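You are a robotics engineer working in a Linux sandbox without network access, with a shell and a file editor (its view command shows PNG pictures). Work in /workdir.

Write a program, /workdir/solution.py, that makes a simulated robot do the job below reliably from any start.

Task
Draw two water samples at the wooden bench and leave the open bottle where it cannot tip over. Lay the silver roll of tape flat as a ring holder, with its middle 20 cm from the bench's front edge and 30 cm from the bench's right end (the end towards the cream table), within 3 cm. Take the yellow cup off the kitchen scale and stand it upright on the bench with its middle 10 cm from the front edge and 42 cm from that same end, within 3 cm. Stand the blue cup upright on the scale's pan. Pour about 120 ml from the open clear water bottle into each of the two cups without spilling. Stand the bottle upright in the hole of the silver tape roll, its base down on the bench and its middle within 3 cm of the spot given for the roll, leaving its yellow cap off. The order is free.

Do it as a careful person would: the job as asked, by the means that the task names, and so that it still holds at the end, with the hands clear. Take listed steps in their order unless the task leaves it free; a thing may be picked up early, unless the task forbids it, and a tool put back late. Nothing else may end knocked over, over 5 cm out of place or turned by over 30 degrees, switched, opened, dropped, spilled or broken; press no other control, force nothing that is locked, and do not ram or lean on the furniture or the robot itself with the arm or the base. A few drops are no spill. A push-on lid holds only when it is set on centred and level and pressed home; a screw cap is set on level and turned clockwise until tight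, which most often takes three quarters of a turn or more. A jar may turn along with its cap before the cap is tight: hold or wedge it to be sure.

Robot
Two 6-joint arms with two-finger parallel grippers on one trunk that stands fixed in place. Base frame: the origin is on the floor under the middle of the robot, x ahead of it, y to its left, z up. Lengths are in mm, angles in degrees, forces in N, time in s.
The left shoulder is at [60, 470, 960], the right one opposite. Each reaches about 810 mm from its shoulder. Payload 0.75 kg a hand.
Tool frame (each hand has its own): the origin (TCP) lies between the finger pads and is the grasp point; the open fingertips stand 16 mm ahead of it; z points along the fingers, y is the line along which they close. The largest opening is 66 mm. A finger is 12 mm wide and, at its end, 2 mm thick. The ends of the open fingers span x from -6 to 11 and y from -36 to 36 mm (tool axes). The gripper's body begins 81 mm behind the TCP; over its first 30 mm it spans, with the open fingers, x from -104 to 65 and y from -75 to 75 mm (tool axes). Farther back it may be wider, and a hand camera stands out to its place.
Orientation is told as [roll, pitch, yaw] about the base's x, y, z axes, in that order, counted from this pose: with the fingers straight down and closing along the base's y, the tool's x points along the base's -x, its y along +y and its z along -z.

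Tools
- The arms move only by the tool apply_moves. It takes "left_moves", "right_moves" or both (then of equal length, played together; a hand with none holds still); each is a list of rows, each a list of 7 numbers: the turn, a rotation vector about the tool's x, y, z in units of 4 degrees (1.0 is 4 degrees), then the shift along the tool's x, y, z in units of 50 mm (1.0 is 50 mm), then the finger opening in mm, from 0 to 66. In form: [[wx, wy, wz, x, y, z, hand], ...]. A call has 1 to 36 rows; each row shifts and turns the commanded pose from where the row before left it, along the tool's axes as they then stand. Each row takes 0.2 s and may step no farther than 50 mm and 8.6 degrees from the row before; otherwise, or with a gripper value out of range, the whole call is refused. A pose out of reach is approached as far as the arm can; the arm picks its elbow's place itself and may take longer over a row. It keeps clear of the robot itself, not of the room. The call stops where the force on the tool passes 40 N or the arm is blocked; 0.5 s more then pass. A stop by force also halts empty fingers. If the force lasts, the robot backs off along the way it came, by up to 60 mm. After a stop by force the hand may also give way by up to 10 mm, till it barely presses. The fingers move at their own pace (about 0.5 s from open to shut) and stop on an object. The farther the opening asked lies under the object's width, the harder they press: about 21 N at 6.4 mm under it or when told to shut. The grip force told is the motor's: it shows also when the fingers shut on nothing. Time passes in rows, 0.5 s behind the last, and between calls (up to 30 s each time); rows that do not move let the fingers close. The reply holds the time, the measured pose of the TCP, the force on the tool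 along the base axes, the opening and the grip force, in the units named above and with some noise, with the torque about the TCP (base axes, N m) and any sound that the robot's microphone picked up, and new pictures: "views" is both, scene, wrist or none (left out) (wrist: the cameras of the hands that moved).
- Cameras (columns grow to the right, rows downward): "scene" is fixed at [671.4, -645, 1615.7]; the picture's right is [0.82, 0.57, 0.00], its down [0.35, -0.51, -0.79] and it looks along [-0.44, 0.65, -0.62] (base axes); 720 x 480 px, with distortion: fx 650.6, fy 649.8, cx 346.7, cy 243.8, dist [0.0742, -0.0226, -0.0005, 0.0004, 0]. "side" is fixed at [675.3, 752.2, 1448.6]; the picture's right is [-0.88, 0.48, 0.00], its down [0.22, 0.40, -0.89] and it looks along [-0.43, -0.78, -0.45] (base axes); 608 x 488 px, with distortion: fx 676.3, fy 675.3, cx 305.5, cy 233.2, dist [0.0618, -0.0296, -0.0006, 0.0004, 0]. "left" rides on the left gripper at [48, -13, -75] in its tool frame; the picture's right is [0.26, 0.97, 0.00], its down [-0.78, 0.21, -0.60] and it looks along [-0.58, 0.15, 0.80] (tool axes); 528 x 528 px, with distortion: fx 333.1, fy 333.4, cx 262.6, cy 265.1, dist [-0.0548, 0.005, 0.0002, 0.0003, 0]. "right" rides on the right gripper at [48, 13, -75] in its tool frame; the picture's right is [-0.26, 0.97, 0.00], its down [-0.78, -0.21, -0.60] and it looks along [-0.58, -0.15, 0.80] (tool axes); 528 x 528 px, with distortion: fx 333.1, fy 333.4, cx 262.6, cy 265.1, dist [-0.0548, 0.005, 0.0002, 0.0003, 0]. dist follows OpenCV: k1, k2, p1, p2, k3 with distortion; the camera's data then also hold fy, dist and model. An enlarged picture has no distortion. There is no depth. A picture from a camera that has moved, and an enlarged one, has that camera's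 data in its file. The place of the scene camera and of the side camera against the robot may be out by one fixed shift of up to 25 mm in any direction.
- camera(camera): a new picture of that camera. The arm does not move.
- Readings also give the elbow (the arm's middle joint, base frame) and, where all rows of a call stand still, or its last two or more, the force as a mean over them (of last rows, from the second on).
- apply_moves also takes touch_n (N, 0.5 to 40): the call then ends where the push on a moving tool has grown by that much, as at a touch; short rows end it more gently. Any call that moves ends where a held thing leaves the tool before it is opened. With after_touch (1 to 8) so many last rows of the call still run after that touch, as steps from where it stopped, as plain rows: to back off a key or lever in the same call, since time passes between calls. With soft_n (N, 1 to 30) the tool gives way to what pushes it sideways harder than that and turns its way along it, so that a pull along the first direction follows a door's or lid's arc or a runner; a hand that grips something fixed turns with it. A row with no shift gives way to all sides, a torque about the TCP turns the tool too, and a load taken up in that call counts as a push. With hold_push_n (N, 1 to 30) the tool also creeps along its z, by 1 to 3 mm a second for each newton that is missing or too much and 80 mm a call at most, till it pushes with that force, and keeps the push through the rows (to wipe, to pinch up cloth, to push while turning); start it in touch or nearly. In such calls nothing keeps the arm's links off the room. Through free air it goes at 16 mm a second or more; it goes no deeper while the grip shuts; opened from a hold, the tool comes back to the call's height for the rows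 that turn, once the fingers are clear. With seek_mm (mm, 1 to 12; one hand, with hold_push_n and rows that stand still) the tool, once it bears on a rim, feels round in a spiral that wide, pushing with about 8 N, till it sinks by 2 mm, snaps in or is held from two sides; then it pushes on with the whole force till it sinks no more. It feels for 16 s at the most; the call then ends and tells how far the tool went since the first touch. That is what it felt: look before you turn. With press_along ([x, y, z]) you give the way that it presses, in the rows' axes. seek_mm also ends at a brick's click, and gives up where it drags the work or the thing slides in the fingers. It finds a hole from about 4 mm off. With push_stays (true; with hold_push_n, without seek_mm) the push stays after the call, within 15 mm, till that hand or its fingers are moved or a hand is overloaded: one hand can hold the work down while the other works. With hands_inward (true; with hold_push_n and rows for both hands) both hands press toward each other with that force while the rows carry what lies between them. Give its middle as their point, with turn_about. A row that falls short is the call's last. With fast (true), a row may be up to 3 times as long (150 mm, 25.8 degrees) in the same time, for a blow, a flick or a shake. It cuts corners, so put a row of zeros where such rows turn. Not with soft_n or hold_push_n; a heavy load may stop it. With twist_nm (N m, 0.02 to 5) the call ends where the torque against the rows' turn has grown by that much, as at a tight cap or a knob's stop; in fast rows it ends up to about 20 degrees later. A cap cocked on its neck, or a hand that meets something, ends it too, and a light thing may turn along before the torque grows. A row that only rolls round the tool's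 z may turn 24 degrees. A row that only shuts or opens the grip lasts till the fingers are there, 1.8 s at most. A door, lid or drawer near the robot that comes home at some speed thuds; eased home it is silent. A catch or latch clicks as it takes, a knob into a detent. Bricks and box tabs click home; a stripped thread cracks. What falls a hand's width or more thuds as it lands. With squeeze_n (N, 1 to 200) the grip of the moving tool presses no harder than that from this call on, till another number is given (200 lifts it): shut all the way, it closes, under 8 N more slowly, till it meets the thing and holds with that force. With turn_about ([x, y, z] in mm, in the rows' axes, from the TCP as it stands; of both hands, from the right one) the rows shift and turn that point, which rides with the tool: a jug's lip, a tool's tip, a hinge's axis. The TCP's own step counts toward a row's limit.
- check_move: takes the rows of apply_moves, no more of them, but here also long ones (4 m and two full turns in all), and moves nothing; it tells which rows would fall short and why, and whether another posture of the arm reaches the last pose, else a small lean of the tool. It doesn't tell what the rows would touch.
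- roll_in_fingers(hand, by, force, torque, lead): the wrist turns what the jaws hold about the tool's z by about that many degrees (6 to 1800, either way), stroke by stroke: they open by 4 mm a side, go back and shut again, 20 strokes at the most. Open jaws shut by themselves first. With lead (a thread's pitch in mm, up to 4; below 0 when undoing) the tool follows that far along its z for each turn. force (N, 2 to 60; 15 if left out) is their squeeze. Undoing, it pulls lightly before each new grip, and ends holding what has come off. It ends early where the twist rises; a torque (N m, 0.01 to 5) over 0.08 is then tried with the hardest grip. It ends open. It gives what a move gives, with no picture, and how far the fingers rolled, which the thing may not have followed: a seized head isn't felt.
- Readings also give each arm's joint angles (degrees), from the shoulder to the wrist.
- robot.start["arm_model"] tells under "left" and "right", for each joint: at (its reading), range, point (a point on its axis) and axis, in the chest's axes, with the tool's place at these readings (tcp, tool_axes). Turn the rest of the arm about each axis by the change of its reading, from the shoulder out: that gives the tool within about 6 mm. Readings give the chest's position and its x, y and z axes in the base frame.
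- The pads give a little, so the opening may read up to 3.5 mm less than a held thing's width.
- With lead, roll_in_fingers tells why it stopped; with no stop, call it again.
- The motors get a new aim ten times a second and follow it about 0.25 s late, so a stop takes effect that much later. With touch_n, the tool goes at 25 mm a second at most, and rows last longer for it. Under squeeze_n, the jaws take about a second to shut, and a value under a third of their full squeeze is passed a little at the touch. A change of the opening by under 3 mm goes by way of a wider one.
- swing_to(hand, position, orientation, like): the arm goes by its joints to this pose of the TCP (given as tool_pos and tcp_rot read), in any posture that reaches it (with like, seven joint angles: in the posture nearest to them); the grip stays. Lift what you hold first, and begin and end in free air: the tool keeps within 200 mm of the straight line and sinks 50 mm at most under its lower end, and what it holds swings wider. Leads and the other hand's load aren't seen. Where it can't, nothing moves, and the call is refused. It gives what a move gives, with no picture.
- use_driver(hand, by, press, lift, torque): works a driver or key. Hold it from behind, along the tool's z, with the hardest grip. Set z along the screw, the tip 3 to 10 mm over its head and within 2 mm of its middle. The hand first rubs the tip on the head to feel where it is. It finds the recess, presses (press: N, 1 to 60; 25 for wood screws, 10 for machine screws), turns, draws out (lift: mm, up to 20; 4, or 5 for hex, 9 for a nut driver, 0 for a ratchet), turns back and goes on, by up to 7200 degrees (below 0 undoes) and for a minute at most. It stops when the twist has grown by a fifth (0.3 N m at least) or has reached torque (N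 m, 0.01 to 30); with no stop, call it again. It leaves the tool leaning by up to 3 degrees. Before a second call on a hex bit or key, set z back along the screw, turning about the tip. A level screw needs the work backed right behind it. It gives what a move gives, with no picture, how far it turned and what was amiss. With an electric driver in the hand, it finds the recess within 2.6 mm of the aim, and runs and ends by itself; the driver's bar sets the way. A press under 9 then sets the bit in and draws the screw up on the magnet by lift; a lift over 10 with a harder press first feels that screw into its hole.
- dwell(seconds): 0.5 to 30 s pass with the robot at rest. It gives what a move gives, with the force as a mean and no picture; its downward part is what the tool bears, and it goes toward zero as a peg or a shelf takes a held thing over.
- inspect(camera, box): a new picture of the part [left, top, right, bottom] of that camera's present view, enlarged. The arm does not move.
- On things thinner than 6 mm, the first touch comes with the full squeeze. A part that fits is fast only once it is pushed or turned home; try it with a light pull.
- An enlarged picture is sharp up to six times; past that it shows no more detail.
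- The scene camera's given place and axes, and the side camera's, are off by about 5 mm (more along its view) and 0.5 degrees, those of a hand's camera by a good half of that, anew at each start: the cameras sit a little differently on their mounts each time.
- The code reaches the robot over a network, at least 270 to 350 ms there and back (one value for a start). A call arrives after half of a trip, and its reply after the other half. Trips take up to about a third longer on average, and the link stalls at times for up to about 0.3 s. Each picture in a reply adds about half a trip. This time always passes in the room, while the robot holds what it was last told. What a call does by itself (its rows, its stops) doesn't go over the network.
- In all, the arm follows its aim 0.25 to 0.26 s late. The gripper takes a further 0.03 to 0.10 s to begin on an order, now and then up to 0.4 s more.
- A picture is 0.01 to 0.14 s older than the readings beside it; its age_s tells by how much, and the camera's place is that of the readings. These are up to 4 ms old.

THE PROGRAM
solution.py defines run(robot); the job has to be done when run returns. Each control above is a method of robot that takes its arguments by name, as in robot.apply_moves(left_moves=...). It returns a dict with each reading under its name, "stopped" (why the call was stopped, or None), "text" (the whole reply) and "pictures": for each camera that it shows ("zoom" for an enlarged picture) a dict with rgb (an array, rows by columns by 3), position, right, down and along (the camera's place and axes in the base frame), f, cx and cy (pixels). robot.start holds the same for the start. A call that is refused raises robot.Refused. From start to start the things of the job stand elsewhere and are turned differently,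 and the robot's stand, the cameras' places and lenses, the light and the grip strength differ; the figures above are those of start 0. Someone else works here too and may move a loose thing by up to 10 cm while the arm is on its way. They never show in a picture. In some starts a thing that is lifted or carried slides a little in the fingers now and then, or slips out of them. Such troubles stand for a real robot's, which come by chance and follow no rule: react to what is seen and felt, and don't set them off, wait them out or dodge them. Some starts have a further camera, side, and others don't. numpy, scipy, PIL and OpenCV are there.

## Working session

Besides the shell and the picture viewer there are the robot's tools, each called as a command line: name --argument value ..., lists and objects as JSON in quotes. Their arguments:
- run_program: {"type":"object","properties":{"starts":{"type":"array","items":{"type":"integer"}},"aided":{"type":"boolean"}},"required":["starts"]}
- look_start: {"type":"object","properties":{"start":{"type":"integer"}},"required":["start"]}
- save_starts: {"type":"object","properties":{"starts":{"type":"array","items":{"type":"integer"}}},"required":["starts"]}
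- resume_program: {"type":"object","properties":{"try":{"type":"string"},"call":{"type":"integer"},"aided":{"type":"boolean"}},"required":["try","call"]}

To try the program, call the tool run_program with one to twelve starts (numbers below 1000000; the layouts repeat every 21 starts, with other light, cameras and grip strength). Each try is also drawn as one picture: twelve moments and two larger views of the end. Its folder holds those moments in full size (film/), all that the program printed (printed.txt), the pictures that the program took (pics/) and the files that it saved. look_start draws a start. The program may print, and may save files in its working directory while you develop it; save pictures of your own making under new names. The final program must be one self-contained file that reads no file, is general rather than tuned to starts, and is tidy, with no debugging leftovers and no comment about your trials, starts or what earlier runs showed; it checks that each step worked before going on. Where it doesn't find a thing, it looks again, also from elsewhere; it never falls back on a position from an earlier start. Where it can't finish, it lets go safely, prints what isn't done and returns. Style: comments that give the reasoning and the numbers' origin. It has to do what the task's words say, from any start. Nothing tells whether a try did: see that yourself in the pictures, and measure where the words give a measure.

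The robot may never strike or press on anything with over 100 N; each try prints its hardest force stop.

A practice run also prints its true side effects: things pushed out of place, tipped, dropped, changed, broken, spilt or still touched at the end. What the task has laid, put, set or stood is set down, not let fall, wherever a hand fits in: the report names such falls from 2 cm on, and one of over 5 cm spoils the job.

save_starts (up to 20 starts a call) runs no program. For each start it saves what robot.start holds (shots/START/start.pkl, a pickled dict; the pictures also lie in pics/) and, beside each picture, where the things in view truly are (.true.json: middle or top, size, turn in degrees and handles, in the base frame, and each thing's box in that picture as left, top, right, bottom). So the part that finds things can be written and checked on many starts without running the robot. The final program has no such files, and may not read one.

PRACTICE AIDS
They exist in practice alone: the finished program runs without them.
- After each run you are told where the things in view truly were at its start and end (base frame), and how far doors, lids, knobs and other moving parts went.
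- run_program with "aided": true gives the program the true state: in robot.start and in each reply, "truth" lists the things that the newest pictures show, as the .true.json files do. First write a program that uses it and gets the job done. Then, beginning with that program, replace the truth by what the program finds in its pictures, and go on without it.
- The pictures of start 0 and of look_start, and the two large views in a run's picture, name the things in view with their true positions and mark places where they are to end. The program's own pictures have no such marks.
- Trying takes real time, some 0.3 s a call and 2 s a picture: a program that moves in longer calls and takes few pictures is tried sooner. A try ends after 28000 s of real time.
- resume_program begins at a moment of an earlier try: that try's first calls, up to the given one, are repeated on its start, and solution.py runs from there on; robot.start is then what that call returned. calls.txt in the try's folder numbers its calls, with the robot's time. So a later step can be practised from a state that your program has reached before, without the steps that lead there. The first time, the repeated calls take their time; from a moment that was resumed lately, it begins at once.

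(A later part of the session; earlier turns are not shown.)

```bash
cd /workdir/dev; wc -l p*.py; cat p7_job.py
```

```text
   221 p1_geom.py
   311 p2_vision.py
   459 p3_world.py
   279 p4_arm.py
    85 p5_eyes.py
   326 p6_job.py
   334 p7_job.py
    67 probe_cal.py
    38 probe_cross.py
    14 probe_survey.py
  2134 total
# ---------------------------------------------------------------------------------------------
# The job
# ---------------------------------------------------------------------------------------------
SPOTS = {"tape": ("bench", TAPE_SPOT), "yellow": ("bench", YELLOW_SPOT),
         "blue": ("scale", PAN_MIDDLE)}
NEAR_ENOUGH = 15.0      # of the 30 mm allowed; the rest covers the error in seeing and the hole
MOST_STEPS, MOST_MISHAPS = 50, 12   # the job has twelve steps; the others are for mishaps

# Pouring is a roll of the wrist alone, which the arm does smoothly. At its end the lip is short
# of the cup's middle, so that the stream has the far half to land in, and a little above the rim.
LIP_SHORT, LIP_ABOVE = 12.0, 21.0
FIRST_DROP, GRAMS_PER_DEGREE = 77.5, 20.0   # read off the scale while tilting the full bottle
DRY_TILT = 62.0
# Water goes on running after the display is read: these shares of the last gain are still to
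# come if the bottle stays as it is, and if it is righted at once.
RUN_ON, RUN_ON_RIGHTED = 0.55, 0.15

# Places from which the hands survey the bench before anything is known: (hand, TCP, yaw). The
# fingers point down and stay above the bottle's height.
SURVEY = [("right", (290, -215, 1190), 50), ("left", (255, 190, 1190), -55),
          ("left", (340, 270, 1190), -70), ("right", (330, -330, 1190), 68),
          ("right", (360, -380, 1190), -120), ("right", (330, -440, 1190), -100),
          ("right", (290, -215, 1190), 20), ("left", (255, 190, 1190), -25),
          ("right", (340, -270, 1190), -95)]
WORKPLACE = np.array([430.0, -50.0, 960.0]), 270.0   # middle and radius of what both arms reach
WANTED = ("yellow", "scale", "blue", "tape", "bottle", "bench")


class Job(Handler):
    def __init__(self, robot):
        super().__init__(robot)
        self.home = dict(self.world.read)
        self.empty = {}             # what the scale showed before each cup was filled
        self.filled = set()
        self.surveys = 0
        self.views = {hand: [self.eyes.first[hand]] for hand in HANDS}
        self.lookouts = []          # further poses from which the left hand could watch
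        self.rim_hits = 0

    def goal(self, name):
        return self.world.spot(*SPOTS[name])

    def knows_all(self):
        return all(map(self.world.knows, WANTED))

    def seek(self, pictures, names):
        for name in names:
            if not self.world.knows(name) and (name != "scale" or self.world.knows("yellow")):
                self.world.locate(name, pictures)

    def survey(self):
        """Look from the next place for what is still unknown, learning that arm's errors."""
        if self.surveys == len(SURVEY):
            raise Trouble("could not find the " + ", the ".join(
                TITLE[name] for name in WANTED if not self.world.knows(name)))
        hand, place, yaw = SURVEY[self.surveys]
        self.surveys += 1
        self.arms[hand].swing((np.array(place, float), aim(yaw, 88)))
        pictures = self.eyes.take([hand])
        self.views[hand] += pictures
        if len(self.views[hand]) == 3:
            self.eyes.learn_mount(self.views[hand])
        self.eyes.study(pictures)
        self.seek(pictures, WANTED if yaw < -90 else WANTED[:5])

    # ----- placing ---------------------------------------------------------------------------

    def free_spot(self, name):
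        """The nearest place between the job's spots where a thing is in nobody's way."""
        world = self.world
        taken = [(self.place_of(other), widest(other)) for other in LOOSE if other != name]
        taken += [(self.goal(other), widest(other)) for other in ("tape", "yellow")]
        taken += [(world.spot("scale", (x, y)), 40) for x in (-70, 0, 70) for y in (-45, 45)]

        def rating(local):
            here = world.spot("bench", local)
            gap = min(norm(here - place) - radius - widest(name) for place, radius in taken)
            return min(gap, 45) - norm(here - self.place_of(name)) / 20

        return "bench", max(itertools.product(range(60, 300, 20), range(160, 470, 20)), key=rating)

    def bring(self, name, spot):
        """One step toward having a thing at a spot; what is in the way goes first."""
        for other in LOOSE:
            gap = min(norm((self.place_of(other) - at)[:2]) - widest(other) - widest(name)
                      for at in (self.world.spot(*spot), self.place_of(name)))
            if other != name and gap < 4:
                return self.put(other, self.free_spot(other))
        if "bottle" in self.world.holder:
            if name == "tape":
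                return self.put("bottle", self.free_spot("bottle"))
            return self.holster()
        return self.put(name, spot)

    def watch(self, points, others, distance):
        """Bring the left hand's camera to where it sees these points while the right hand works."""
        left = self.arms["left"]
        self.lookouts = self.eyes.viewpoints(left, np.array(points), distance, others + [None])[::3]
        if self.lookouts:
            left.travel(self.lookouts.pop(0))

    def holster(self):
        """Lower the bottle through the roll's hole onto the bench. The fingers stay shut."""
        right = self.arms["right"]
        self.grasp("bottle")
        hole = self.place_of("tape")
        yaw = self.best_yaw("bottle", hole)

        # The hole is 5.7 mm wider all round. After hitting the rim, it is felt for 5 mm to one
        # side; steps of 137 degrees spread the tries evenly.
        aside = 5 * level(137 * self.rim_hits) * (self.rim_hits > 0)

        def over_hole(height=OVER_ROLL):
            return self.tool_for("bottle", self.place_of("tape") + aside + height * UP, yaw)

        rim = [hole + TAPE_H * UP + 50 * level(a) for a in range(0, 360, 45)]
        self.watch(rim + [hole + 130 * UP],
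                   way_through([right.pose(), over_hole(), over_hole(0)], 60), 280)
        self.carry("bottle", over_hole, HANDS)
        if not self.is_placed("tape"):
            return
        right.settle(over_hole(), 1.2)
        inside = over_hole(TAPE_H - 18)
        right.move(inside, speed=20)
        if right.pose()[0][2] > inside[0][2] + 5:   # going freely, it ends within 3 mm
            self.rim_hits += 1
            raise Mishap("right", "the bottle has come down on the roll's rim")
        self.check_hold("bottle", HANDS)
        if not self.bottle_in_roll():
            raise Mishap("right", "the bottle has not gone into the hole")
        self.lower("bottle", self.place_of("tape") + aside)

    # ----- pouring ---------------------------------------------------------------------------

    def weigh(self):
        """The grams on the scale's display, read by the left hand's camera."""
        world = self.world
        for tries in range(1, 13):
            picture = self.eyes.zoom("left", world.spot("scale", DISPLAY_MIDDLE), 60)
            if picture:
                world.fit([picture], ["scale"], (8, 4, 3))
                grams = read_display(picture, world.pose("left"), world.pose("scale"))
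                if grams is not None:
                    return grams
            if tries % 3 == 0 and self.lookouts:
                self.arms["left"].travel(self.lookouts.pop(0))
                self.eyes.study(self.eyes.take(["left"]))
        raise Trouble("the scale's display can't be read")

    def lip(self, tool):
        """The lowest point of the tilted bottle's mouth, at this pose of the tool."""
        foot, axes = compose(tool, self.world.local("bottle"))
        return foot + BOTTLE_H * axes[:, 2] - LIP_R * UP

    def brim(self):
        """The tilt at which the water that is left stands at the lip."""
        return FIRST_DROP + sum(self.poured.values()) / GRAMS_PER_DEGREE

    def pouring_pose(self, cup, yaw, tilt):
        """The tool's pose with the bottle tilted by a roll toward the left of yaw."""
        upright = aim(yaw, 4, -heading(-self.world.local("bottle")[1][:, 2]))
        last = upright @ about_z(-self.brim() - (SAMPLE - self.poured[cup]) / GRAMS_PER_DEGREE)
        lip = self.place_of(cup) + (CUP_H + LIP_ABOVE) * UP - LIP_SHORT * level(yaw + 90)
        return lip - self.lip((np.zeros(3), last)), upright @ about_z(-tilt)

    def pouring_way(self, cup, yaw):
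        return [self.pouring_pose(cup, yaw, tilt) for tilt in np.linspace(0, self.brim() + 8, 9)]

    def plan_pour(self, cup):
        """The heading of the hand that gives the most room and the easiest posture."""
        right, options = self.arms["right"], []
        bearing = right.bearing(self.place_of(cup))
        for yaw in bearing + np.arange(-40, 31, 4):
            way = self.pouring_way(cup, yaw)
            room = right.room(way, others=[self.home["left"]])
            options.append((min(room, 14) + right.ease(way[0]), room, yaw))
        _, room, yaw = best_of(options)
        if room < 3:
            raise Trouble(f"there is no room to pour into the {TITLE[cup]}")
        return yaw

    def pour(self, cup):
        """Fill a cup on the scale, tilting in small steps until the display shows the sample."""
        right, world = self.arms["right"], self.world
        if norm(self.place_of(cup) - self.goal("blue")) > 45:     # not wholly on the pan
            self.bring(cup, SPOTS["blue"])
            return
        self.grasp("bottle")
        yaw, planned = self.plan_pour(cup), self.place_of(cup)

        def over_cup(tilt):
            self.check_place(cup, planned, "right")
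            return self.pouring_pose(cup, yaw, tilt)

        def tilt():
            return lean(world.pose("bottle")[1])

        def check_aim():
            if not self.check_hold("bottle", HANDS):
                raise Mishap("right", "it is not clear where the bottle's mouth is")

        def gain():
            before, self.poured[cup] = self.poured[cup], self.weigh() - self.empty[cup]
            return self.poured[cup] - before

        display = [world.spot("scale", np.add(DISPLAY_MIDDLE, np.multiply(DISPLAY_HALF, corner)))
                   + UP for corner in itertools.product((-1, 1), repeat=2)]
        self.watch(display + [planned + (CUP_H + 25) * UP] * 2,
                   self.pouring_way(cup, yaw)[::2], 230)
        self.sight(self.arms["left"], cup)
        self.check_place(cup, planned, "right")
        if cup not in self.empty:
            self.empty[cup] = self.weigh()
        self.carry("bottle", lambda: over_cup(0), HANDS)
        right.move(over_cup(DRY_TILT))
        check_aim()
        right.settle(over_cup(DRY_TILT), 3)
        right.roll(tilt() - self.brim() + 2, 7.5)
        while True:
            seen, missed = world.fit(self.eyes.take(HANDS), ["bottle", cup], (5, 3))
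            if missed or "bottle" not in seen:
                check_aim()
            # The bottle may slide in the fingers; that the arm rises as it empties is harmless.
            off = over_cup(tilt())[0] - right.pose()[0]
            gained = gain()
            missing = SAMPLE - self.poured[cup]
            if missing - RUN_ON_RIGHTED * gained < 4:
                break
            if tilt() > self.brim() + 8:
                raise Trouble("no water arrives on the scale")
            if norm(off[:2]) > 8 or not -20 < off[2] < 8:
                right.move(shifted(right.pose(), off), speed=20)
            right.roll(-np.clip(0.8 * (missing - RUN_ON * gained) / GRAMS_PER_DEGREE, 0, 3), 3)
        right.roll(tilt(), 18)
        gain()
        print(f"The {TITLE[cup]} holds {self.poured[cup]} ml.")
        if self.poured[cup] > 0.9 * SAMPLE:
            self.filled.add(cup)

    # ----- the whole -------------------------------------------------------------------------

    def is_placed(self, name):
        if name in self.world.holder or not self.knows_all():
            return False
        if name == "bottle":
            return self.is_placed("tape") and self.bottle_in_roll()
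        return norm(self.place_of(name) - self.goal(name)) < NEAR_ENOUGH

    def withdraw(self):
        """Take the hands away from the things."""
        for hand in HANDS:
            self.release(hand)
        for hand in HANDS:
            self.arms[hand].travel(self.home[hand])
        self.look_over()

    def look_over(self):
        """See with the fixed cameras whether everything is still where it was left."""
        if self.world.knows("bench"):
            self.eyes.study(self.eyes.take([], self.world.spot("bench", (170, 420)), 280))

    def undone(self):
        """What is left to do, in order: (words, a step toward it)."""
        def placing(name, words):
            return self.is_placed(name), words, lambda: self.bring(name, SPOTS[name])

        def filling(cup):
            return cup in self.filled, f"fill the {TITLE[cup]}", lambda: self.pour(cup)

        clear = all(norm(self.arms[hand].pose()[0] - self.home[hand][0]) < 40 for hand in HANDS)
        items = [(self.surveys >= 5 and self.knows_all(), "find the things", self.survey),
                 placing("tape", "lay the roll at its spot"), filling("yellow"),
                 placing("yellow", "stand the yellow cup at its spot"),
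                 placing("blue", "stand the blue cup on the scale"), filling("blue"),
                 (self.is_placed("bottle"), "stand the bottle in the roll", self.holster),
                 (clear, "take the hands clear", self.withdraw)]
        return [(words, step) for done, words, step in items if not done]

    def work(self):
        self.seek(self.eyes.take([], *WORKPLACE), WANTED[:5])
        upset, mishaps = None, 0
        for _ in range(MOST_STEPS):
            if not self.undone():
                return
            try:
                if upset:
                    self.recover(upset)
                    upset = None
                else:
                    self.undone()[0][1]()
            except Mishap as mishap:
                upset, mishaps = mishap.hand, mishaps + 1
                if mishaps > MOST_MISHAPS:
                    break
                print(f"Going back a step: {mishap}.")
        raise Trouble("there were too many mishaps")

    def give_up(self):
        """Set down what the hands hold, and take them away. What can't be set down is kept."""
        def set_down(name):
            if self.world.load[HAND_FOR[name]]:
                self.lower(name, self.world.on_support(self.place_of(name)))

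        for name in list(self.world.holder):
            if self.world.load[HAND_FOR[name]]:
                attempt(self.recover, HAND_FOR[name])
                if name == "bottle" and self.is_placed("tape"):
                    attempt(self.holster)
            if self.world.load[HAND_FOR[name]] and not attempt(self.put, name, self.free_spot(name)):
                attempt(set_down, name)
        for hand, arm in self.arms.items():
            if self.world.load[hand]:
                print(f"The {hand} hand still holds the {TITLE[self.engaged[hand]]}.")
            elif attempt(self.release, hand) or hand not in self.engaged:
                attempt(arm.travel, self.home[hand])
        self.look_over()


def attempt(step, *arguments):
    """Whether a step went through; if not, the reason is printed."""
    try:
        step(*arguments)
        return True
    except (Mishap, Trouble) as reason:
        print(f"Stopped: {reason}.")
        return False


def run(robot):
    job = Job(robot)
    if not attempt(job.work):
        job.give_up()
    left = [words for words, _ in job.undone()]
    print("Not done: " + "; ".join(left) + "." if left else "The job is done.")
```

```bash
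cd /workdir/dev; cat p6_job.py; cat mk.sh
```

```text
# ---------------------------------------------------------------------------------------------
# Handling the things
# ---------------------------------------------------------------------------------------------
HAND_FOR = {"tape": "right", "bottle": "right", "yellow": "left", "blue": "left"}
TITLE = {"tape": "roll", "bottle": "bottle", "yellow": "yellow cup", "blue": "blue cup",
         "scale": "scale", "bench": "bench's corner"}
GRAMS = {"tape": 250.0, "yellow": 45.0, "blue": 45.0, "bottle": 430.0}  # as they make an arm sag
LIFT = 16.0             # things are carried this low, so that one that slips has not far to fall
OVER_ROLL = TAPE_H + 12
THINNEST = {"tape": 9.0, "yellow": 1.0, "blue": 1.0, "bottle": 52.0}    # they read 18, 3 and 59
HOVER = 42.0            # this far above a pinch the fingertips are clear of the wall

# The roll and the cups are wider than the fingers open, so they are pinched by their wall:
# the wall's radius and height there, its lean, and the opening to go in with.
PINCH = {"tape": ((TAPE_R + TAPE_HOLE_R) / 2, TAPE_H - 14, 0.0, 48.0),
         "yellow": (CUP_RIM_R - 1.5, CUP_H - 7, CUP_TAPER, 36.0),
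         "blue": (CUP_RIM_R - 1.5, CUP_H - 7, CUP_TAPER, 36.0)}

# The bottle is held from the side near its weight's middle, high enough for the hand's camera,
# which hangs 65 mm under the fingers, to pass over the roll.
BOTTLE_GRIP_H = 102.0


def pinch_pose(name, place, side, yaw, down):
    """The tool astride a thing's wall, on the left (side 1) or the right (side -1) of it."""
    radius, height, taper, _ = PINCH[name]
    # Slanting fingers trail behind their tips; this centres them on the curved wall.
    ahead = 9 * math.cos(math.radians(down)) * level(yaw)
    return (place + side * radius * level(yaw + 90) + ahead + height * UP,
            turn(-side * taper * level(yaw)) @ aim(yaw, down))


def pinch_way(pinch):
    """The tool's poses toward a pinch: with the thing in view, over its wall, astride it."""
    over = shifted(pinch, HOVER * UP)
    return shifted(over, -50 * pinch[1][:, 2]), over, pinch


def widest(name):
    return max(radius for radius, _, _ in SOLIDS[name])


class Handler:
    """Grasps, carries and sets down the four loose things, looking before and after."""

    def __init__(self, robot):
        self.world = World(robot.start)
        self.eyes = Eyes(robot, self.world)
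        self.arms = {hand: Arm(robot, self.world, hand) for hand in HANDS}
        self.arm_for = {name: self.arms[hand] for name, hand in HAND_FOR.items()}
        self.poured = {"yellow": 0, "blue": 0}
        self.engaged = {}   # the thing that a hand's fingers are around, shut on it or not

    def place_of(self, name):
        return self.world.pose(name)[0]

    def grams(self, name):
        water = -sum(self.poured.values()) if name == "bottle" else self.poured.get(name, 0)
        return GRAMS[name] + water

    def bottle_in_roll(self):
        offset = self.place_of("bottle") - self.place_of("tape")
        return norm(offset[:2]) < TAPE_HOLE_R and offset[2] < TAPE_H

    def is_empty(self, name):
        """Whether the fingers have shut too far to have this thing between them."""
        return self.world.opening[HAND_FOR[name]] < THINNEST[name]

    # ----- looking ---------------------------------------------------------------------------

    def sight(self, arm, name):
        """Find a standing thing afresh: from here, from further off, or anywhere on the bench."""
        eyes, place = self.eyes, self.place_of(name)

        def look():
            return name in eyes.study(eyes.take([arm.hand], place + 60 * UP, 220), afresh=name)

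        if look():
            return
        for pose in eyes.viewpoints(arm, place + [[0, 0, 230.0]], 200)[::4][:3]:
            arm.travel(pose)
            if look():
                return
        if not self.world.locate(name, eyes.take([arm.hand, *eyes.fixed])):
            raise Trouble(f"the {TITLE[name]} is not to be seen standing anywhere")

    def check_place(self, name, expected, hand):
        """A Mishap for this hand if a thing has been found away from where it was expected."""
        if norm(self.place_of(name) - expected) > 15:
            raise Mishap(hand, f"the {TITLE[name]} is not where it was")

    def approach(self, name, way):
        """Bring a hand up to a thing in stages, looking whether somebody has moved it.

        way() gives the poses toward the thing, for its place as it is known by then. The last
        two are returned: the one that the hand has reached, and the grasp.
        """
        arm = self.arm_for[name]
        for stage in range(len(way()) - 1):
            expected = self.place_of(name)
            arm.travel(way()[stage])
            self.sight(arm, name)
            self.check_place(name, expected, arm.hand)
        if norm(arm.pose()[0] - way()[-2][0]) > 30:     # it had to look from elsewhere
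            arm.travel(way()[-2])
        self.engaged[arm.hand] = name
        return way()[-2:]

    def check_hold(self, name, hands=None):
        """Measure anew how a thing sits in the fingers; a Mishap if it has left them.

        Returns whether it is sure: seen by its own hand, and where the other cameras see it.
        """
        world, hand = self.world, HAND_FOR[name]
        pictures = self.eyes.take(hands or [hand],
                                  self.place_of(name) + SOLIDS[name][-1][2] / 2 * UP)
        own, *others = sorted(pictures, key=lambda picture: picture.camera != hand)
        seated = world.let_slide(name, own)
        seen = name in self.eyes.study(pictures) or name in world.fit([own], [name])[0]
        if not seen:
            world.loosen(name, 3 * IN_FINGERS)
            seen = (name in world.fit(pictures, [name], FAR_REACHES)[0]
                    or world.locate(name, pictures, STRAY))
        foot = self.place_of(name)
        if foot[2] - world.on_support(foot)[2] < 4 or (not seen and self.is_empty(name)):
            world.stand(name, foot, 5)
            raise Mishap(hand, f"the {TITLE[name]} has slipped")
        return world.realign(hand, others, [name], witnesses=1) if seated else seen

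    # ----- grasping --------------------------------------------------------------------------

    def plan_pinch(self, name, goal):
        """The steepest pinch that has room both here and at the goal: side, down and yaw."""
        arm = self.arm_for[name]

        def best_yaw(place, side, down):
            options = []
            for off in range(-90, 91, 15):
                pose = pinch_pose(name, place, side, arm.bearing(place) + off, down)
                room = arm.room(pinch_way(pose), touching=[name])
                options.append((min(room, 15) - abs(off) / 30, arm.bearing(place) + off))
            return best_of(options)

        plans = []
        for down, side in itertools.product((88, 75, 66, 58, 50, 42), (1, -1)):
            if plans and best_of(plans)[0] > 15 + down / 5:
                break
            (here, yaw), (there, _) = (best_yaw(place, side, down)
                                       for place in (self.place_of(name), goal))
            plans.append((min(here, there) + down / 5, min(here, there), side, down, yaw))
        _, room, *plan = best_of(plans)
        if room < 0:
            raise Trouble(f"there is no room to move the {TITLE[name]}")
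        return plan

    def straddle(self, name, goal):
        """Bring the open fingers down on either side of a thing's wall."""
        arm = self.arm_for[name]
        side, down, yaw = self.plan_pinch(name, goal)
        over, grasp = self.approach(
            name, lambda: pinch_way(pinch_pose(name, self.place_of(name), side, yaw, down)))
        arm.grip(PINCH[name][3])
        arm.settle(over, 2.5, 2)
        arm.move(grasp, speed=40)
        arm.settle(grasp, (2.5, 1.2, 2.5), 3)

    def bottle_way(self, yaw, down):
        """The tool's poses toward the bottle: two to look from, tips just short of it, holding."""
        grasp = self.place_of("bottle") + BOTTLE_GRIP_H * UP, aim(yaw, down)
        return [shifted(grasp, up * UP - back * level(yaw))
                for back, up in ((110, 25), (72, 12), (38, 0), (0, 0))]

    def reach_round_bottle(self):
        """The fingers open only 2 mm wider than the bottle, so they are centred from close by."""
        arm, options = self.arm_for["bottle"], []
        for off, down in itertools.product(range(-40, 41, 8), (4, 12, 20)):
            yaw = arm.bearing(self.place_of("bottle")) + off
            room = arm.room(self.bottle_way(yaw, down), touching=["bottle"])
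            options.append((min(room, 12) - abs(off) / 8 - down / 8, room, yaw, down))
        _, room, yaw, down = best_of(options)
        if room < 0:
            raise Trouble("there is no room to grasp the bottle")
        near, grasp = self.approach("bottle", lambda: self.bottle_way(yaw, down))
        arm.settle(near, (3, 0.5, 3), 6)
        halfway = between(near, grasp, 0.35)
        arm.move(halfway, speed=25)
        arm.settle(halfway, (3, 0.5, 4), 4)
        arm.move(grasp, speed=20)
        arm.settle(grasp, (3, 1.5, 2), 2)

    def grasp(self, name, goal=None):
        """See to it that a thing is in its hand."""
        hand = HAND_FOR[name]
        if self.engaged.get(hand) != name:
            self.release(hand)
            if name == "bottle":
                self.reach_round_bottle()
            else:
                self.straddle(name, goal)
            self.arms[hand].grip(0)
            if self.is_empty(name):
                raise Mishap(hand, f"the fingers have missed the {TITLE[name]}")
        if name not in self.world.holder:
            self.world.take(name, hand)

    def release(self, hand):
        """Open the fingers and draw them off: upward from a wall, backward from the bottle."""
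        arm, name = self.arms[hand], self.engaged.get(hand)
        if not name:
            return
        self.rest(name)
        arm.grip(PINCH[name][3] if name in PINCH else OPEN)
        here = arm.pose()
        if name in PINCH:
            clear = shifted(here, (self.place_of(name) - here[0]) * UP
                            + (PINCH[name][1] + HOVER) * UP)
            away = -50 * here[1] @ SIGHT
        else:
            back = -level(heading(here[1][:, 2]))
            clear, away = shifted(here, 40 * back), 60 * back + 25 * UP
        arm.move(clear, speed=30, rest=0)
        del self.engaged[hand]
        arm.opening = OPEN
        arm.move(shifted(clear, away), speed=50)
        self.sight(arm, name)

    # ----- carrying --------------------------------------------------------------------------

    def tool_for(self, name, place, yaw=None):
        """The tool's pose that has the held thing upright at a place.

        yaw is the heading of the hand; without it the hand turns as little as may be.
        """
        local, tool = self.world.local(name), self.arm_for[name].pose()[1]
        axes = tool @ local[1]
        righting = turn(unit(np.cross(axes[:, 2], UP)) * lean(axes))
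        if yaw is not None:
            righting = about_z(yaw + 90 - heading((righting @ tool)[:, 1])) @ righting
        return compose((place, righting @ axes), invert(local))

    def best_yaw(self, name, place):
        """The heading that leaves the hand the most room to set a thing down and draw off."""
        arm, options = self.arm_for[name], []
        touching = ["tape"] if norm(place - self.place_of("tape")) < TAPE_HOLE_R else []
        for off in range(-88, 89, 8):
            low = self.tool_for(name, place + 15 * UP, arm.bearing(place) + off)
            room = arm.room([shifted(low, HOVER * UP), low], touching=touching)
            options.append((min(room, 15) + arm.ease(low) / 2 - abs(off) / 12, off))
        return arm.bearing(place) + best_of(options)[1]

    def route(self, arm, end):
        """The lowest and straightest way with room for the held thing from here to a pose."""
        here, near = arm.pose(), self.world.joints[arm.hand][3]
        across = unit(np.cross(UP, end[0] - here[0]))
        options = []
        for higher, aside in itertools.product((0, 20, 50, 110), (0, 40, -40, 80, -80, 130, -130)):
            height = max(here[0][2], end[0][2]) + higher
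            a, b = (shifted(pose, (height - pose[0][2]) * UP) for pose in (here, end))
            way = [a, shifted(between(a, b, 0.5), aside * across), b]
            room = arm.room(way, near, planning=False)
            options.append((min(room, 10) - higher / 25 - abs(aside) / 60, room, way + [end]))
            if options[0][0] >= 10:
                break
        _, room, way = best_of(options)
        if room < 2:
            raise Trouble("there is no free way for what the hand holds")
        return way

    def lift(self, name):
        """Raise a held thing off its support, and see that it has come along."""
        arm, foot = self.arm_for[name], self.place_of(name)
        height = OVER_ROLL if name == "bottle" and self.bottle_in_roll() else LIFT
        rise = self.world.on_support(foot)[2] + height - foot[2]
        if rise > 4:
            self.world.load[arm.hand] = self.grams(name)
            raised = shifted(arm.pose(), rise * UP)
            arm.move(raised, speed=25)
            arm.settle(raised, 3, 2)
            self.check_hold(name)

    def carry(self, name, end, hands=None):
        """Take a held thing to a pose of the tool. end() gives it, anew after each look."""
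        arm = self.arm_for[name]
        self.lift(name)
        arm.move(*self.route(arm, end()), speed=50)
        self.check_hold(name, hands)
        arm.settle(end(), 2.5, 3)

    def rest(self, name):
        """Note that a thing stands on its support again, which now bears its weight."""
        if name in self.world.holder:
            self.world.stand(name, self.place_of(name), 3)
        self.world.load[HAND_FOR[name]] = 0.0
        self.arm_for[name].extra[:] = 0     # what the arm fell short by was the support's doing

    def lower(self, name, place):
        """Set a held thing down. Pressing on where it stops early would twist it in the fingers."""
        arm = self.arm_for[name]
        arm.move(self.tool_for(name, place + 3 * UP), speed=25)
        if self.place_of(name)[2] > place[2] + 11:
            raise Mishap(arm.hand, f"the {TITLE[name]} has come down on something")
        down = self.tool_for(name, place - 2 * UP)      # 2 mm for the error in its height
        arm.move(down, speed=12)
        if arm.pose()[0][2] > down[0][2] + 1:
            arm.move(shifted(arm.pose(), (down[0] - arm.pose()[0]) * UP), speed=12)
        self.rest(name)

    def put(self, name, spot):
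        """Move a thing to a spot and let go of it. Each look makes the spot's place more exact."""
        def place():
            return self.world.spot(*spot)

        self.grasp(name, place())
        yaw = self.best_yaw(name, place())
        self.carry(name, lambda: self.tool_for(name, place() + LIFT * UP, yaw))
        self.lower(name, place())
        self.release(HAND_FOR[name])

    def recover(self, hand):
        """After a mishap: keep a thing that is still well held, upright; else draw the hand off."""
        arm, name = self.arms[hand], self.engaged.get(hand)
        if name in self.world.holder and self.world.load[hand]:
            arm.move((arm.pose()[0] + LIFT * UP, self.tool_for(name, np.zeros(3))[1]), speed=40)
            self.check_hold(name)
        else:
            self.release(hand)
#!/bin/bash
# mk.sh A B SEED : mock on two cores, short output
m=$(( ($1+$2)/2 )); python3 mock.py $1 $m $3 > /tmp/m0.txt & python3 mock.py $m $2 $3 > /tmp/m1.txt; wait
cat /tmp/m0.txt /tmp/m1.txt | sed -E 's/ y-?[0-9]+e[0-9]+w-?[0-9]+//g; s/ W[1-9][0-9]*//g; s/ cpu[0-9]+//' | cut -c1-300
```

```bash
cd /workdir/dev; cat p4_arm.py; cat mock.py
```

```text
# ---------------------------------------------------------------------------------------------
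# Moving an arm
# ---------------------------------------------------------------------------------------------
ROW_S, ROW_MM, ROW_DEG, MOST_ROWS = 0.2, 50.0, 4.0, 36      # the units and limits of apply_moves
REST_ROWS = 3           # the soft joints creep on for about a second after a move
ROOMY = 25.0            # more clearance than this makes a way no better
CEILING = BENCH_Z + BOTTLE_H + 30   # above this a hand passes over everything within its reach
NO_WAY = -1000.0
SWING_SPEED = 20.0      # degrees a second; faster, the joints' friction nears the force stop
BENT = 12.0             # degrees from straight at which the wrist still follows rows safely
ASTRAY = 90.0, 10.0     # mm and degrees from the command: twice what the loaded arm sags

# The joints are soft and have friction, so a command has to lead the angle that is wanted.
# Fitted to the differences between commands and readings, joint by joint from the waist out.
SAG = np.array([0, 0.165, 0.095, 0.3, 0.25, 0])             # degrees per N m of weight
FRICTION = np.array([0.14, 0.52, 0.28, 0.3, 0.22, 0.26])    # degrees, the way the joint turns
DRAG = np.array([0, 0.058, 0.02, 0, 0, 0])                  # more of that per N m
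LOAD_COUNTS = 1.6       # a load makes the arm sag this much more than its own weight does
# Reversing a heavy joint jolts the arm, which is not worth it for less than this many degrees.
TRIFLE = np.array([0.04, 0.13, 0.1, 0.1, 0.08, 0.08])


def gap_to(points, pose, solid):
    """How far points are from a thing; below zero inside it."""
    local = (points - pose[0]) @ pose[1]
    radius, bottom, top = np.array(solid, float).T[..., None]
    out = norm(local[:, :2]) - radius
    over = np.maximum(bottom - local[:, 2], local[:, 2] - top)
    return np.where((out > 0) & (over > 0), np.hypot(out, over), np.maximum(out, over)).min(0)


def hull(name):
    """Points on a thing's surface, in its own axes."""
    spokes = np.array([level(a) for a in range(0, 360, 20)])
    return np.vstack([radius * spokes + h * UP for radius, bottom, top in SOLIDS[name]
                      for h in np.linspace(bottom, top, 2 + int(top - bottom) // 25)])


def way_through(poses, step=25.0):
    """Poses along straight lines through the given ones, at most step mm or step / 3 deg apart."""
    way = [poses[0]]
    for a, b in zip(poses, poses[1:]):
        count = math.ceil(max(norm(b[0] - a[0]), 3 * norm(turn_between(a[1], b[1])), 1e-6) / step)
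        way += [between(a, b, (i + 1) / count) for i in range(count)]
    return way


def eased(seconds, rest=REST_ROWS):
    """For each row the share of a move that is done by then, starting and stopping gently."""
    count = max(math.ceil(seconds / ROW_S), 1)
    share = np.minimum(np.arange(1, count + 1 + rest) / count, 1)
    return share ** 2 * (3 - 2 * share)


class Arm:
    """Moves one tool to true poses, which the World turns into readings."""

    def __init__(self, robot, world, hand):
        self.robot, self.world, self.hand = robot, world, hand
        self.other = HANDS[1 - HANDS.index(hand)]
        self.linkage = world.linkage[hand]
        self.command, self.opening = world.read[hand], OPEN
        self.sense = np.zeros(6, int)   # the way in which each joint last turned: 1 or -1
        self.extra = np.zeros((3, 6))   # lead found missing lately, in rows indexed by sense

    def pose(self):
        return self.world.tool(self.hand)

    def bearing(self, place):
        """The heading of a place from the shoulder: the wrist is straightest when aimed so."""
        return heading(place - self.linkage.shoulder)

    # ----- planning --------------------------------------------------------------------------

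    def joints_along(self, way, near=0.0, planning=True):
        """Joint readings along a way; None if it leaves the reach or whirls the wrist round.

        Plans keep further from the limits, to leave something for later corrections.
        """
        margin, straightest = (8, 42) if planning else (0, 12)
        path = []
        for pose in way:
            joints = self.world.joints_for(self.hand, pose, near)
            if joints is None or (abs(joints - self.linkage.limits.mean(1))
                                  > np.ptp(self.linkage.limits, axis=1) / 2 - margin).any():
                return None
            if joints[2] < straightest or (path and abs(joints - path[-1]).max() > 60):
                return None
            path.append(joints)
            near = joints[3]
        return path

    def clearance(self, way, opening=None, touching=(), load=None, others=None):
        """The least gap, along a way, from this arm and its load to everything else.

        touching names things that the arm may touch; load is (name, pose in the tool's axes).
        """
        world, gaps = self.world, [ROOMY]
        carried = [name for name, hand in world.holder.items() if hand == self.hand]
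        if load is None and carried:
            load = carried[0], world.local(carried[0])
        things = {name: pose for name, pose in world.poses().items()
                  if name in SOLIDS and name not in (*touching, *carried, load and load[0])}
        middles, radii = map(np.concatenate, zip(*(world.balls(self.hand, pose, opening)
                                                   for pose in way)))
        for beside in others or [None]:
            far_middles, far_radii = world.balls(self.other, beside)
            gaps.append((norm(middles[:, None] - far_middles) - radii[:, None] - far_radii).min()
                        - 15)   # the arms' own planner wants more room than things need
        if load:
            surface = np.vstack([place + hull(load[0]) @ axes.T
                                 for place, axes in (compose(pose, load[1]) for pose in way)])
            middles, radii = np.vstack([middles, surface]), np.pad(radii, (0, len(surface)))
        gaps += [(gap_to(middles, pose, SOLIDS[name]) - radii).min()
                 for name, pose in things.items()]
        return min(*gaps, (middles[:, 2] - radii - world.on_support(middles)[:, 2]).min())

    def room(self, poses, near=0.0, planning=True, **options):
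        """The clearance along lines through these poses; NO_WAY if the arm can't follow them."""
        way = way_through(poses)
        path = self.joints_along(way, near, planning)
        if path is None or min(abs(joints[4]) for joints in path) < 6:  # a straight wrist whirls
            return NO_WAY
        return self.clearance(way, **options)

    def ease(self, pose):
        """A rating of the posture, up to 0.

        The joints' friction shows as force on the tool, the more so the straighter the elbow and
        the wrist are; with both nearly straight it can set off the force stop by itself.
        """
        joints = self.world.joints_for(self.hand, pose, 0)
        if joints is None:
            return NO_WAY
        return min(joints[2] - 72, 0) / 3 + min(abs(joints[4]) - 20, 0) / 2

    def above(self, pose, ceiling, near=0.0):
        """A pose up and back from this one, from which the hand can swing over everything."""
        bearing, options = self.bearing(pose[0]), []
        for pitch, back in itertools.product((0, 20), range(0, 201, 25)):
            high = pose[0] - back * level(bearing), turn(pitch * level(bearing - 90)) @ pose[1]
            middles, radii = self.world.balls(self.hand, high)
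            high = shifted(high, max(0, ceiling - (middles[:, 2] - radii)[:-10].min()) * UP)
            room = min(self.room([pose, high], near, planning=False), self.room([high]), 12)
            options.append((room + self.ease(high) / 5 - pitch / 20 - back / 200, high))
        return best_of(options)[1]

    # ----- moving ----------------------------------------------------------------------------

    def joints_at(self, pose, near):
        joints = self.world.joints_for(self.hand, pose, near)
        if joints is None:
            raise Trouble(f"the {self.hand} arm can't reach where it has to go")
        return joints

    def command_for(self, joints):
        """The command that brings the joints to these readings, coming the way they last turned."""
        torque = self.linkage.torque(joints, LOAD_COUNTS * self.world.load[self.hand])
        lead = self.sense * (FRICTION + DRAG * abs(torque)) - SAG * torque
        return self.linkage.forward(joints + lead + self.extra[self.sense, range(6)])[0]

    def order(self, control, command, **arguments):
        """Call a control that is to end with this commanded pose, and check that it did.

        Rows are steps from the robot's own commanded pose, so ours must never part from it.
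        """
        try:
            reply = control(**arguments)
        except self.robot.Refused as refusal:
            raise Trouble(f"the {self.hand} arm refused to move: {refusal}") from refusal
        self.world.note(reply)
        self.command, read = command, self.world.read[self.hand]
        off = norm(np.array([read[0] - command[0], turn_between(read[1], command[1])]))
        if reply["stopped"] or "out of reach" in reply["text"] or (off > ASTRAY).any():
            # A stop makes the reading the command; a row out of reach ends the call where it is.
            self.extra[:] = 0
            joints = self.world.joints[self.hand]
            self.command = read if reply["stopped"] else self.command_for(joints)
            raise Mishap(self.hand, reply["stopped"] or f"the {self.hand} arm fell short")

    def send(self, commands):
        """Command these poses, one a row or, where a step is too long for that, more."""
        commands = way_through([self.command, *commands])[1:]
        for first in range(0, len(commands), MOST_ROWS):
            rows, (place, axes) = [], self.command
            for pose in commands[first:first + MOST_ROWS]:
                rows.append([*(turn_between(axes, pose[1]) @ axes / ROW_DEG).tolist(),
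                             *((pose[0] - place) @ axes / ROW_MM).tolist(), self.opening])
                place, axes = pose
            self.order(self.robot.apply_moves, (place, axes), **{self.hand + "_moves": rows})

    def follow(self, path, times, rest=REST_ROWS):
        """Take the joints through these readings at about these times."""
        at = eased(times[-1], rest) * times[-1]
        commands, turned_at, sense = [], path[0], self.sense
        for joints in np.transpose([np.interp(at, times, angles) for angles in zip(*path)]):
            change = np.where(abs(joints - turned_at) > TRIFLE, joints - turned_at, 0)
            turned_at = turned_at + change
            sense = np.where(change, np.sign(change), sense).astype(int)
            self.sense += np.sign(sense - self.sense)   # a reversal takes two rows
            self.extra *= np.exp(-abs(change) / 30)
            commands.append(self.command_for(joints))
        self.send(commands)
        if rest:    # what the joints that moved fell short by is added to their lead
            short = path[-1] - self.joints_at(self.pose(), path[-1][3])
            self.extra[self.sense, range(6)] += short * (turned_at != path[0])
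            self.extra = self.extra.clip(-1.5, 1.5)

    def move(self, *poses, speed=80.0, rest=REST_ROWS):
        """Run along lines through these poses; for the speed, 4 mm count as one degree."""
        way = way_through([self.pose(), *poses], 8)
        path = self.joints_along(way, self.world.joints[self.hand][3], planning=False)
        if path is None:
            raise Trouble(f"the {self.hand} arm can't reach where it has to go")
        lengths = np.cumsum([0] + [max(norm(b[0] - a[0]), 4 * norm(turn_between(a[1], b[1])), 1e-6)
                                   for a, b in zip(way, way[1:])])
        self.follow(path, lengths / speed, rest)

    def sweep(self, joints, rest=REST_ROWS):
        """Turn each joint evenly to these readings."""
        start = self.world.joints[self.hand]
        self.follow((start, joints), (0, max(abs(joints - start).max() / SWING_SPEED, 2)), rest)

    def swing(self, pose):
        """Go to a pose by the joints; unlike a line, this may pass the straight wrist.

        Rows can stick where the wrist is straight, so that short stretch is left to swing_to.
        For more than that, swing_to doesn't keep close enough to a known way.
        """
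        start, end = self.world.joints[self.hand], self.joints_at(pose, 0)
        if start[4] * end[4] < 0:
            shares = (abs(start[4]) + np.array([-BENT, BENT])) / abs(end[4] - start[4])
            before, after = start + np.outer(shares.clip(0, 1), end - start)
            self.sweep(before, rest=0)
            place, axes = command = self.command_for(after)
            angles = Rotation.from_matrix(axes @ FINGERS_DOWN).as_euler("xyz", degrees=True)
            with contextlib.suppress(Trouble):      # if it refuses, the rows have to do
                self.order(self.robot.swing_to, command, hand=self.hand, position=place.tolist(),
                           orientation=angles.tolist(), like=np.insert(after, 2, 0).tolist())
        self.sweep(end)

    def roll(self, by, speed):
        """Turn the last joint alone; the others keep their commands and so stay as they are."""
        place, axes = self.command
        self.sense[5] = np.sign(by * self.linkage.sign[5]) or self.sense[5]
        self.send([(place, axes @ about_z(by * share))
                   for share in eased(abs(by) / speed, 2 * REST_ROWS)])

    def settle(self, pose, within=1.5, tries=4):
        """Correct until the tool is there; within may differ along the tool's three axes."""
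        for _ in range(tries):
            place, axes = self.pose()
            if ((abs((pose[0] - place) @ axes) < within).all()
                    and norm(turn_between(axes, pose[1])) < 0.8):
                return
            self.move(pose, speed=40)

    def grip(self, opening):
        """Set the fingers, and give them a second to get there."""
        self.opening = float(opening)
        self.send([self.command] * 5)

    def travel(self, pose):
        """Take the empty hand to a pose: straight if there is room, else over everything."""
        here, near = self.pose(), self.world.joints[self.hand][3]
        if (self.room([here, pose], near, planning=False) > self.clearance([here, pose]) - 3
                and abs(self.joints_along(way_through([here, pose]), near, False)[-1][3]) < 90):
            self.move(pose)
            return
        for ceiling in CEILING + np.array([0, 40, 80]):     # a swing sags between its ends
            out, back = self.above(here, ceiling, near), self.above(pose, ceiling)
            path = np.linspace(self.joints_at(out, near), self.joints_at(back, 0), 16)
            if self.clearance([self.linkage.forward(joints)[0] for joints in path]) > 12:
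                break
        if norm(out[0] - here[0]) > 1:
            self.move(out, rest=0)
        self.swing(back)
        if norm(back[0] - pose[0]) > 1:
            self.move(pose)
#!/usr/bin/env python3
import warnings; warnings.simplefilter("ignore")
"""mock.py FIRST LAST [SEED]: the job's planning on a perfect kinematic robot; SEED moves a thing by up to 100 mm first"""
import sys,pickle,json,time,build,traceback
exec(build.source()); exec('def truth'+open('t_init.py').read().split('def truth')[1].split("if __name__")[0])
np.set_printoptions(precision=0,suppress=True,linewidth=200)
import os; STOP=float(os.environ.get("STOP",0)); SAG[:]=0;FRICTION[:]=0;DRAG[:]=0
class Bot:
    class Refused(Exception): pass
    def __init__(s,st):
        s.start=st; s.lk={h:Linkage(st,h) for h in HANDS}; s.p={h:read_pose(st,h) for h in HANDS}; s.q={h:np.array(st[h+'_joint angles'])[Linkage.JOINTS] for h in HANDS}; s.o={h:66 for h in HANDS}; s.t=0; s.n=0; s.worst={}
    def reply(s):
        r={'stopped':None,'text':'','time_s':s.t}; s.n+=1
        for h in HANDS:
            r[h+'_joint angles']=np.insert(s.q[h],2,0); r[h+'_tool_pos']=s.p[h][0]; r[h+'_opening']=s.o[h]
            r[h+'_tcp_rot']=Rotation.from_matrix(s.p[h][1]@FINGERS_DOWN).as_euler('xyz',degrees=True)
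        return r
    def apply_moves(s,**k):
        (h,rows),=[(n[:-6],v) for n,v in k.items() if n.endswith('_moves')]; assert 1<=len(rows)<=36; way=[]
        stop=RNG.random()<STOP
        if stop: rows=rows[:RNG.integers(1,len(rows)+1)]; OUT.append('!'+h[0]+'.'+'.'.join(f.name[:7] for f in traceback.extract_stack() if f.name not in('g','<module>','work','<lambda>','apply_moves','order','send','follow','bring','put','pour','holster','grasp','move'))[:30])
        for row in rows:
            assert norm(np.array(row[:3]))*4<=8.6 and norm(np.array(row[3:6]))<=1
            p,R=s.p[h]; s.p[h]=p+R@np.array(row[3:6])*50,R@turn(np.array(row[:3])*4); s.q[h]=s.lk[h].inverse(s.p[h],s.q[h][3]); s.t+=.2; way.append(s.p[h])
            s.o[h]=max(row[6],{'bottle':59.5,'tape':19}.get(J.engaged.get(h),3))
        eng=J.engaged.get(h); c=J.arms[h].clearance(way[::2]+way[-1:],touching=[eng]+(['tape'] if eng=='bottle' and norm((J.place_of('bottle')-J.place_of('tape'))[:2])<5 else []),opening=s.o[h])
        if eng in J.world.holder and min(w[0][2] for w in way)-J.arms[h].pose()[0][2]+J.place_of(eng)[2]-J.world.on_support(J.place_of(eng))[2]<12: c=99
        if c<5: s.worst[STEP]=min(s.worst.get(STEP,99),round(c))
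        return dict(s.reply(),stopped='force' if stop else None)
    def swing_to(s,hand,position,orientation,like):
        s.p[hand]=np.array(position),Rotation.from_euler('xyz',orientation,degrees=True).as_matrix()@FINGERS_DOWN; s.q[hand]=s.lk[hand].inverse(s.p[hand],like[4]); s.t+=4; OUT.append('S'+hand[0]); return s.reply()
    def dwell(s,seconds): s.t+=seconds; return s.reply()
import types
Eyes.take=lambda s,c,*a,**k:[types.SimpleNamespace(camera=x) for x in c]
Eyes.study=lambda s,*a,**k:list(s.world.poses())
World.fit=lambda s,*a,**k:(list(s.poses()),[])
World.let_slide=lambda *a:True
World.picture=lambda s,c,d:None
def seek(j,*a):
    for n in WANTED:
        if not j.world.knows(n): j.world.put(n,(T[n].astype(float),np.eye(3)),np.zeros(6))
Job.seek=seek; Eyes.learn_mount=lambda *a:None
World.realign=lambda *a,**k:True
def weigh(j):
    j.most=max(getattr(j,'most',77.5),lean(j.world.pose('bottle')[1])); return int(45+20*(j.most-77.5))
Job.weigh=weigh
def tag(cls,name,after=None):
    f=getattr(cls,name)
    def g(s,*a,**k):
        global STEP
        if not after: STEP=name+(':'+a[0] if a else ''); OUT.append('|'+(a[0] if name=='put' else name))
        r=f(s,*a,**k)
        if after: after(s,r,*a)
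        return r
    setattr(cls,name,g)
for n in('put','pour','holster','withdraw'): tag(Job,n)
tag(Job,'plan_pinch',lambda j,r,n,g:OUT.append(f'{r[0]},{r[1]},{r[2]:.0f}'))
tag(Job,'carry',lambda j,r,n,*a:OUT.append('y{:.0f}e{:.0f}w{:.0f}'.format(heading(j.arm_for[n].pose()[1][:,1])-90,*j.world.joints[HAND_FOR[n]][[2,4]])))
tag(Arm,'swing',lambda a,r,p:OUT.append('S'+a.hand[0]))
tag(Job,'watch',lambda j,r,*a:OUT.append(f'W{len(j.lookouts)}'))
_print=print; print=lambda *a:OUT.append(a[0]) if 'holds' not in a[0] and 'Done' not in a[0] and 'force' not in a[0] else None
for s in range(int(sys.argv[1]),int(sys.argv[2])):
    st=pickle.load(open(f'/workdir/shots/{s%21}/start.pkl','rb')); T=truth(s); OUT=[]; STEP=''; t0=time.time(); moved=''
    if len(sys.argv)>3:
        rng=np.random.default_rng(int(sys.argv[3])*1000+s)
        while True:
            n=rng.choice(['tape','bottle','blue']); p=T[n]+rng.uniform(50,100)*level(rng.uniform(0,360))
            if all(norm((p-T[o])[:2])>widest(n)+widest(o)+8 for o in LOOSE if o!=n) and p[0]>T['bench'][0]+widest(n) and (abs(p-T['scale'])[:2]>np.add(SCALE_HALF,widest(n))).any(): break
        T[n]=p; moved=f'{n}{(p-T["bench"])[:2]}'
    RNG=np.random.default_rng(s); bot=Bot(st); J=Job(bot)
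    try: J.work()
    except Trouble as e: OUT.append('TROUBLE '+str(e)+' '+'>'.join(f.name for f in traceback.extract_tb(e.__traceback__) if f.name!='g')+str(J.world.joints))
    except Exception: OUT.append(traceback.format_exc()[-500:])
    _print(s,T['bench'][:2],moved,' '.join(OUT),bot.worst,f'{bot.t:.0f}s {bot.n}c cpu{time.time()-t0:.0f}',flush=True)
```

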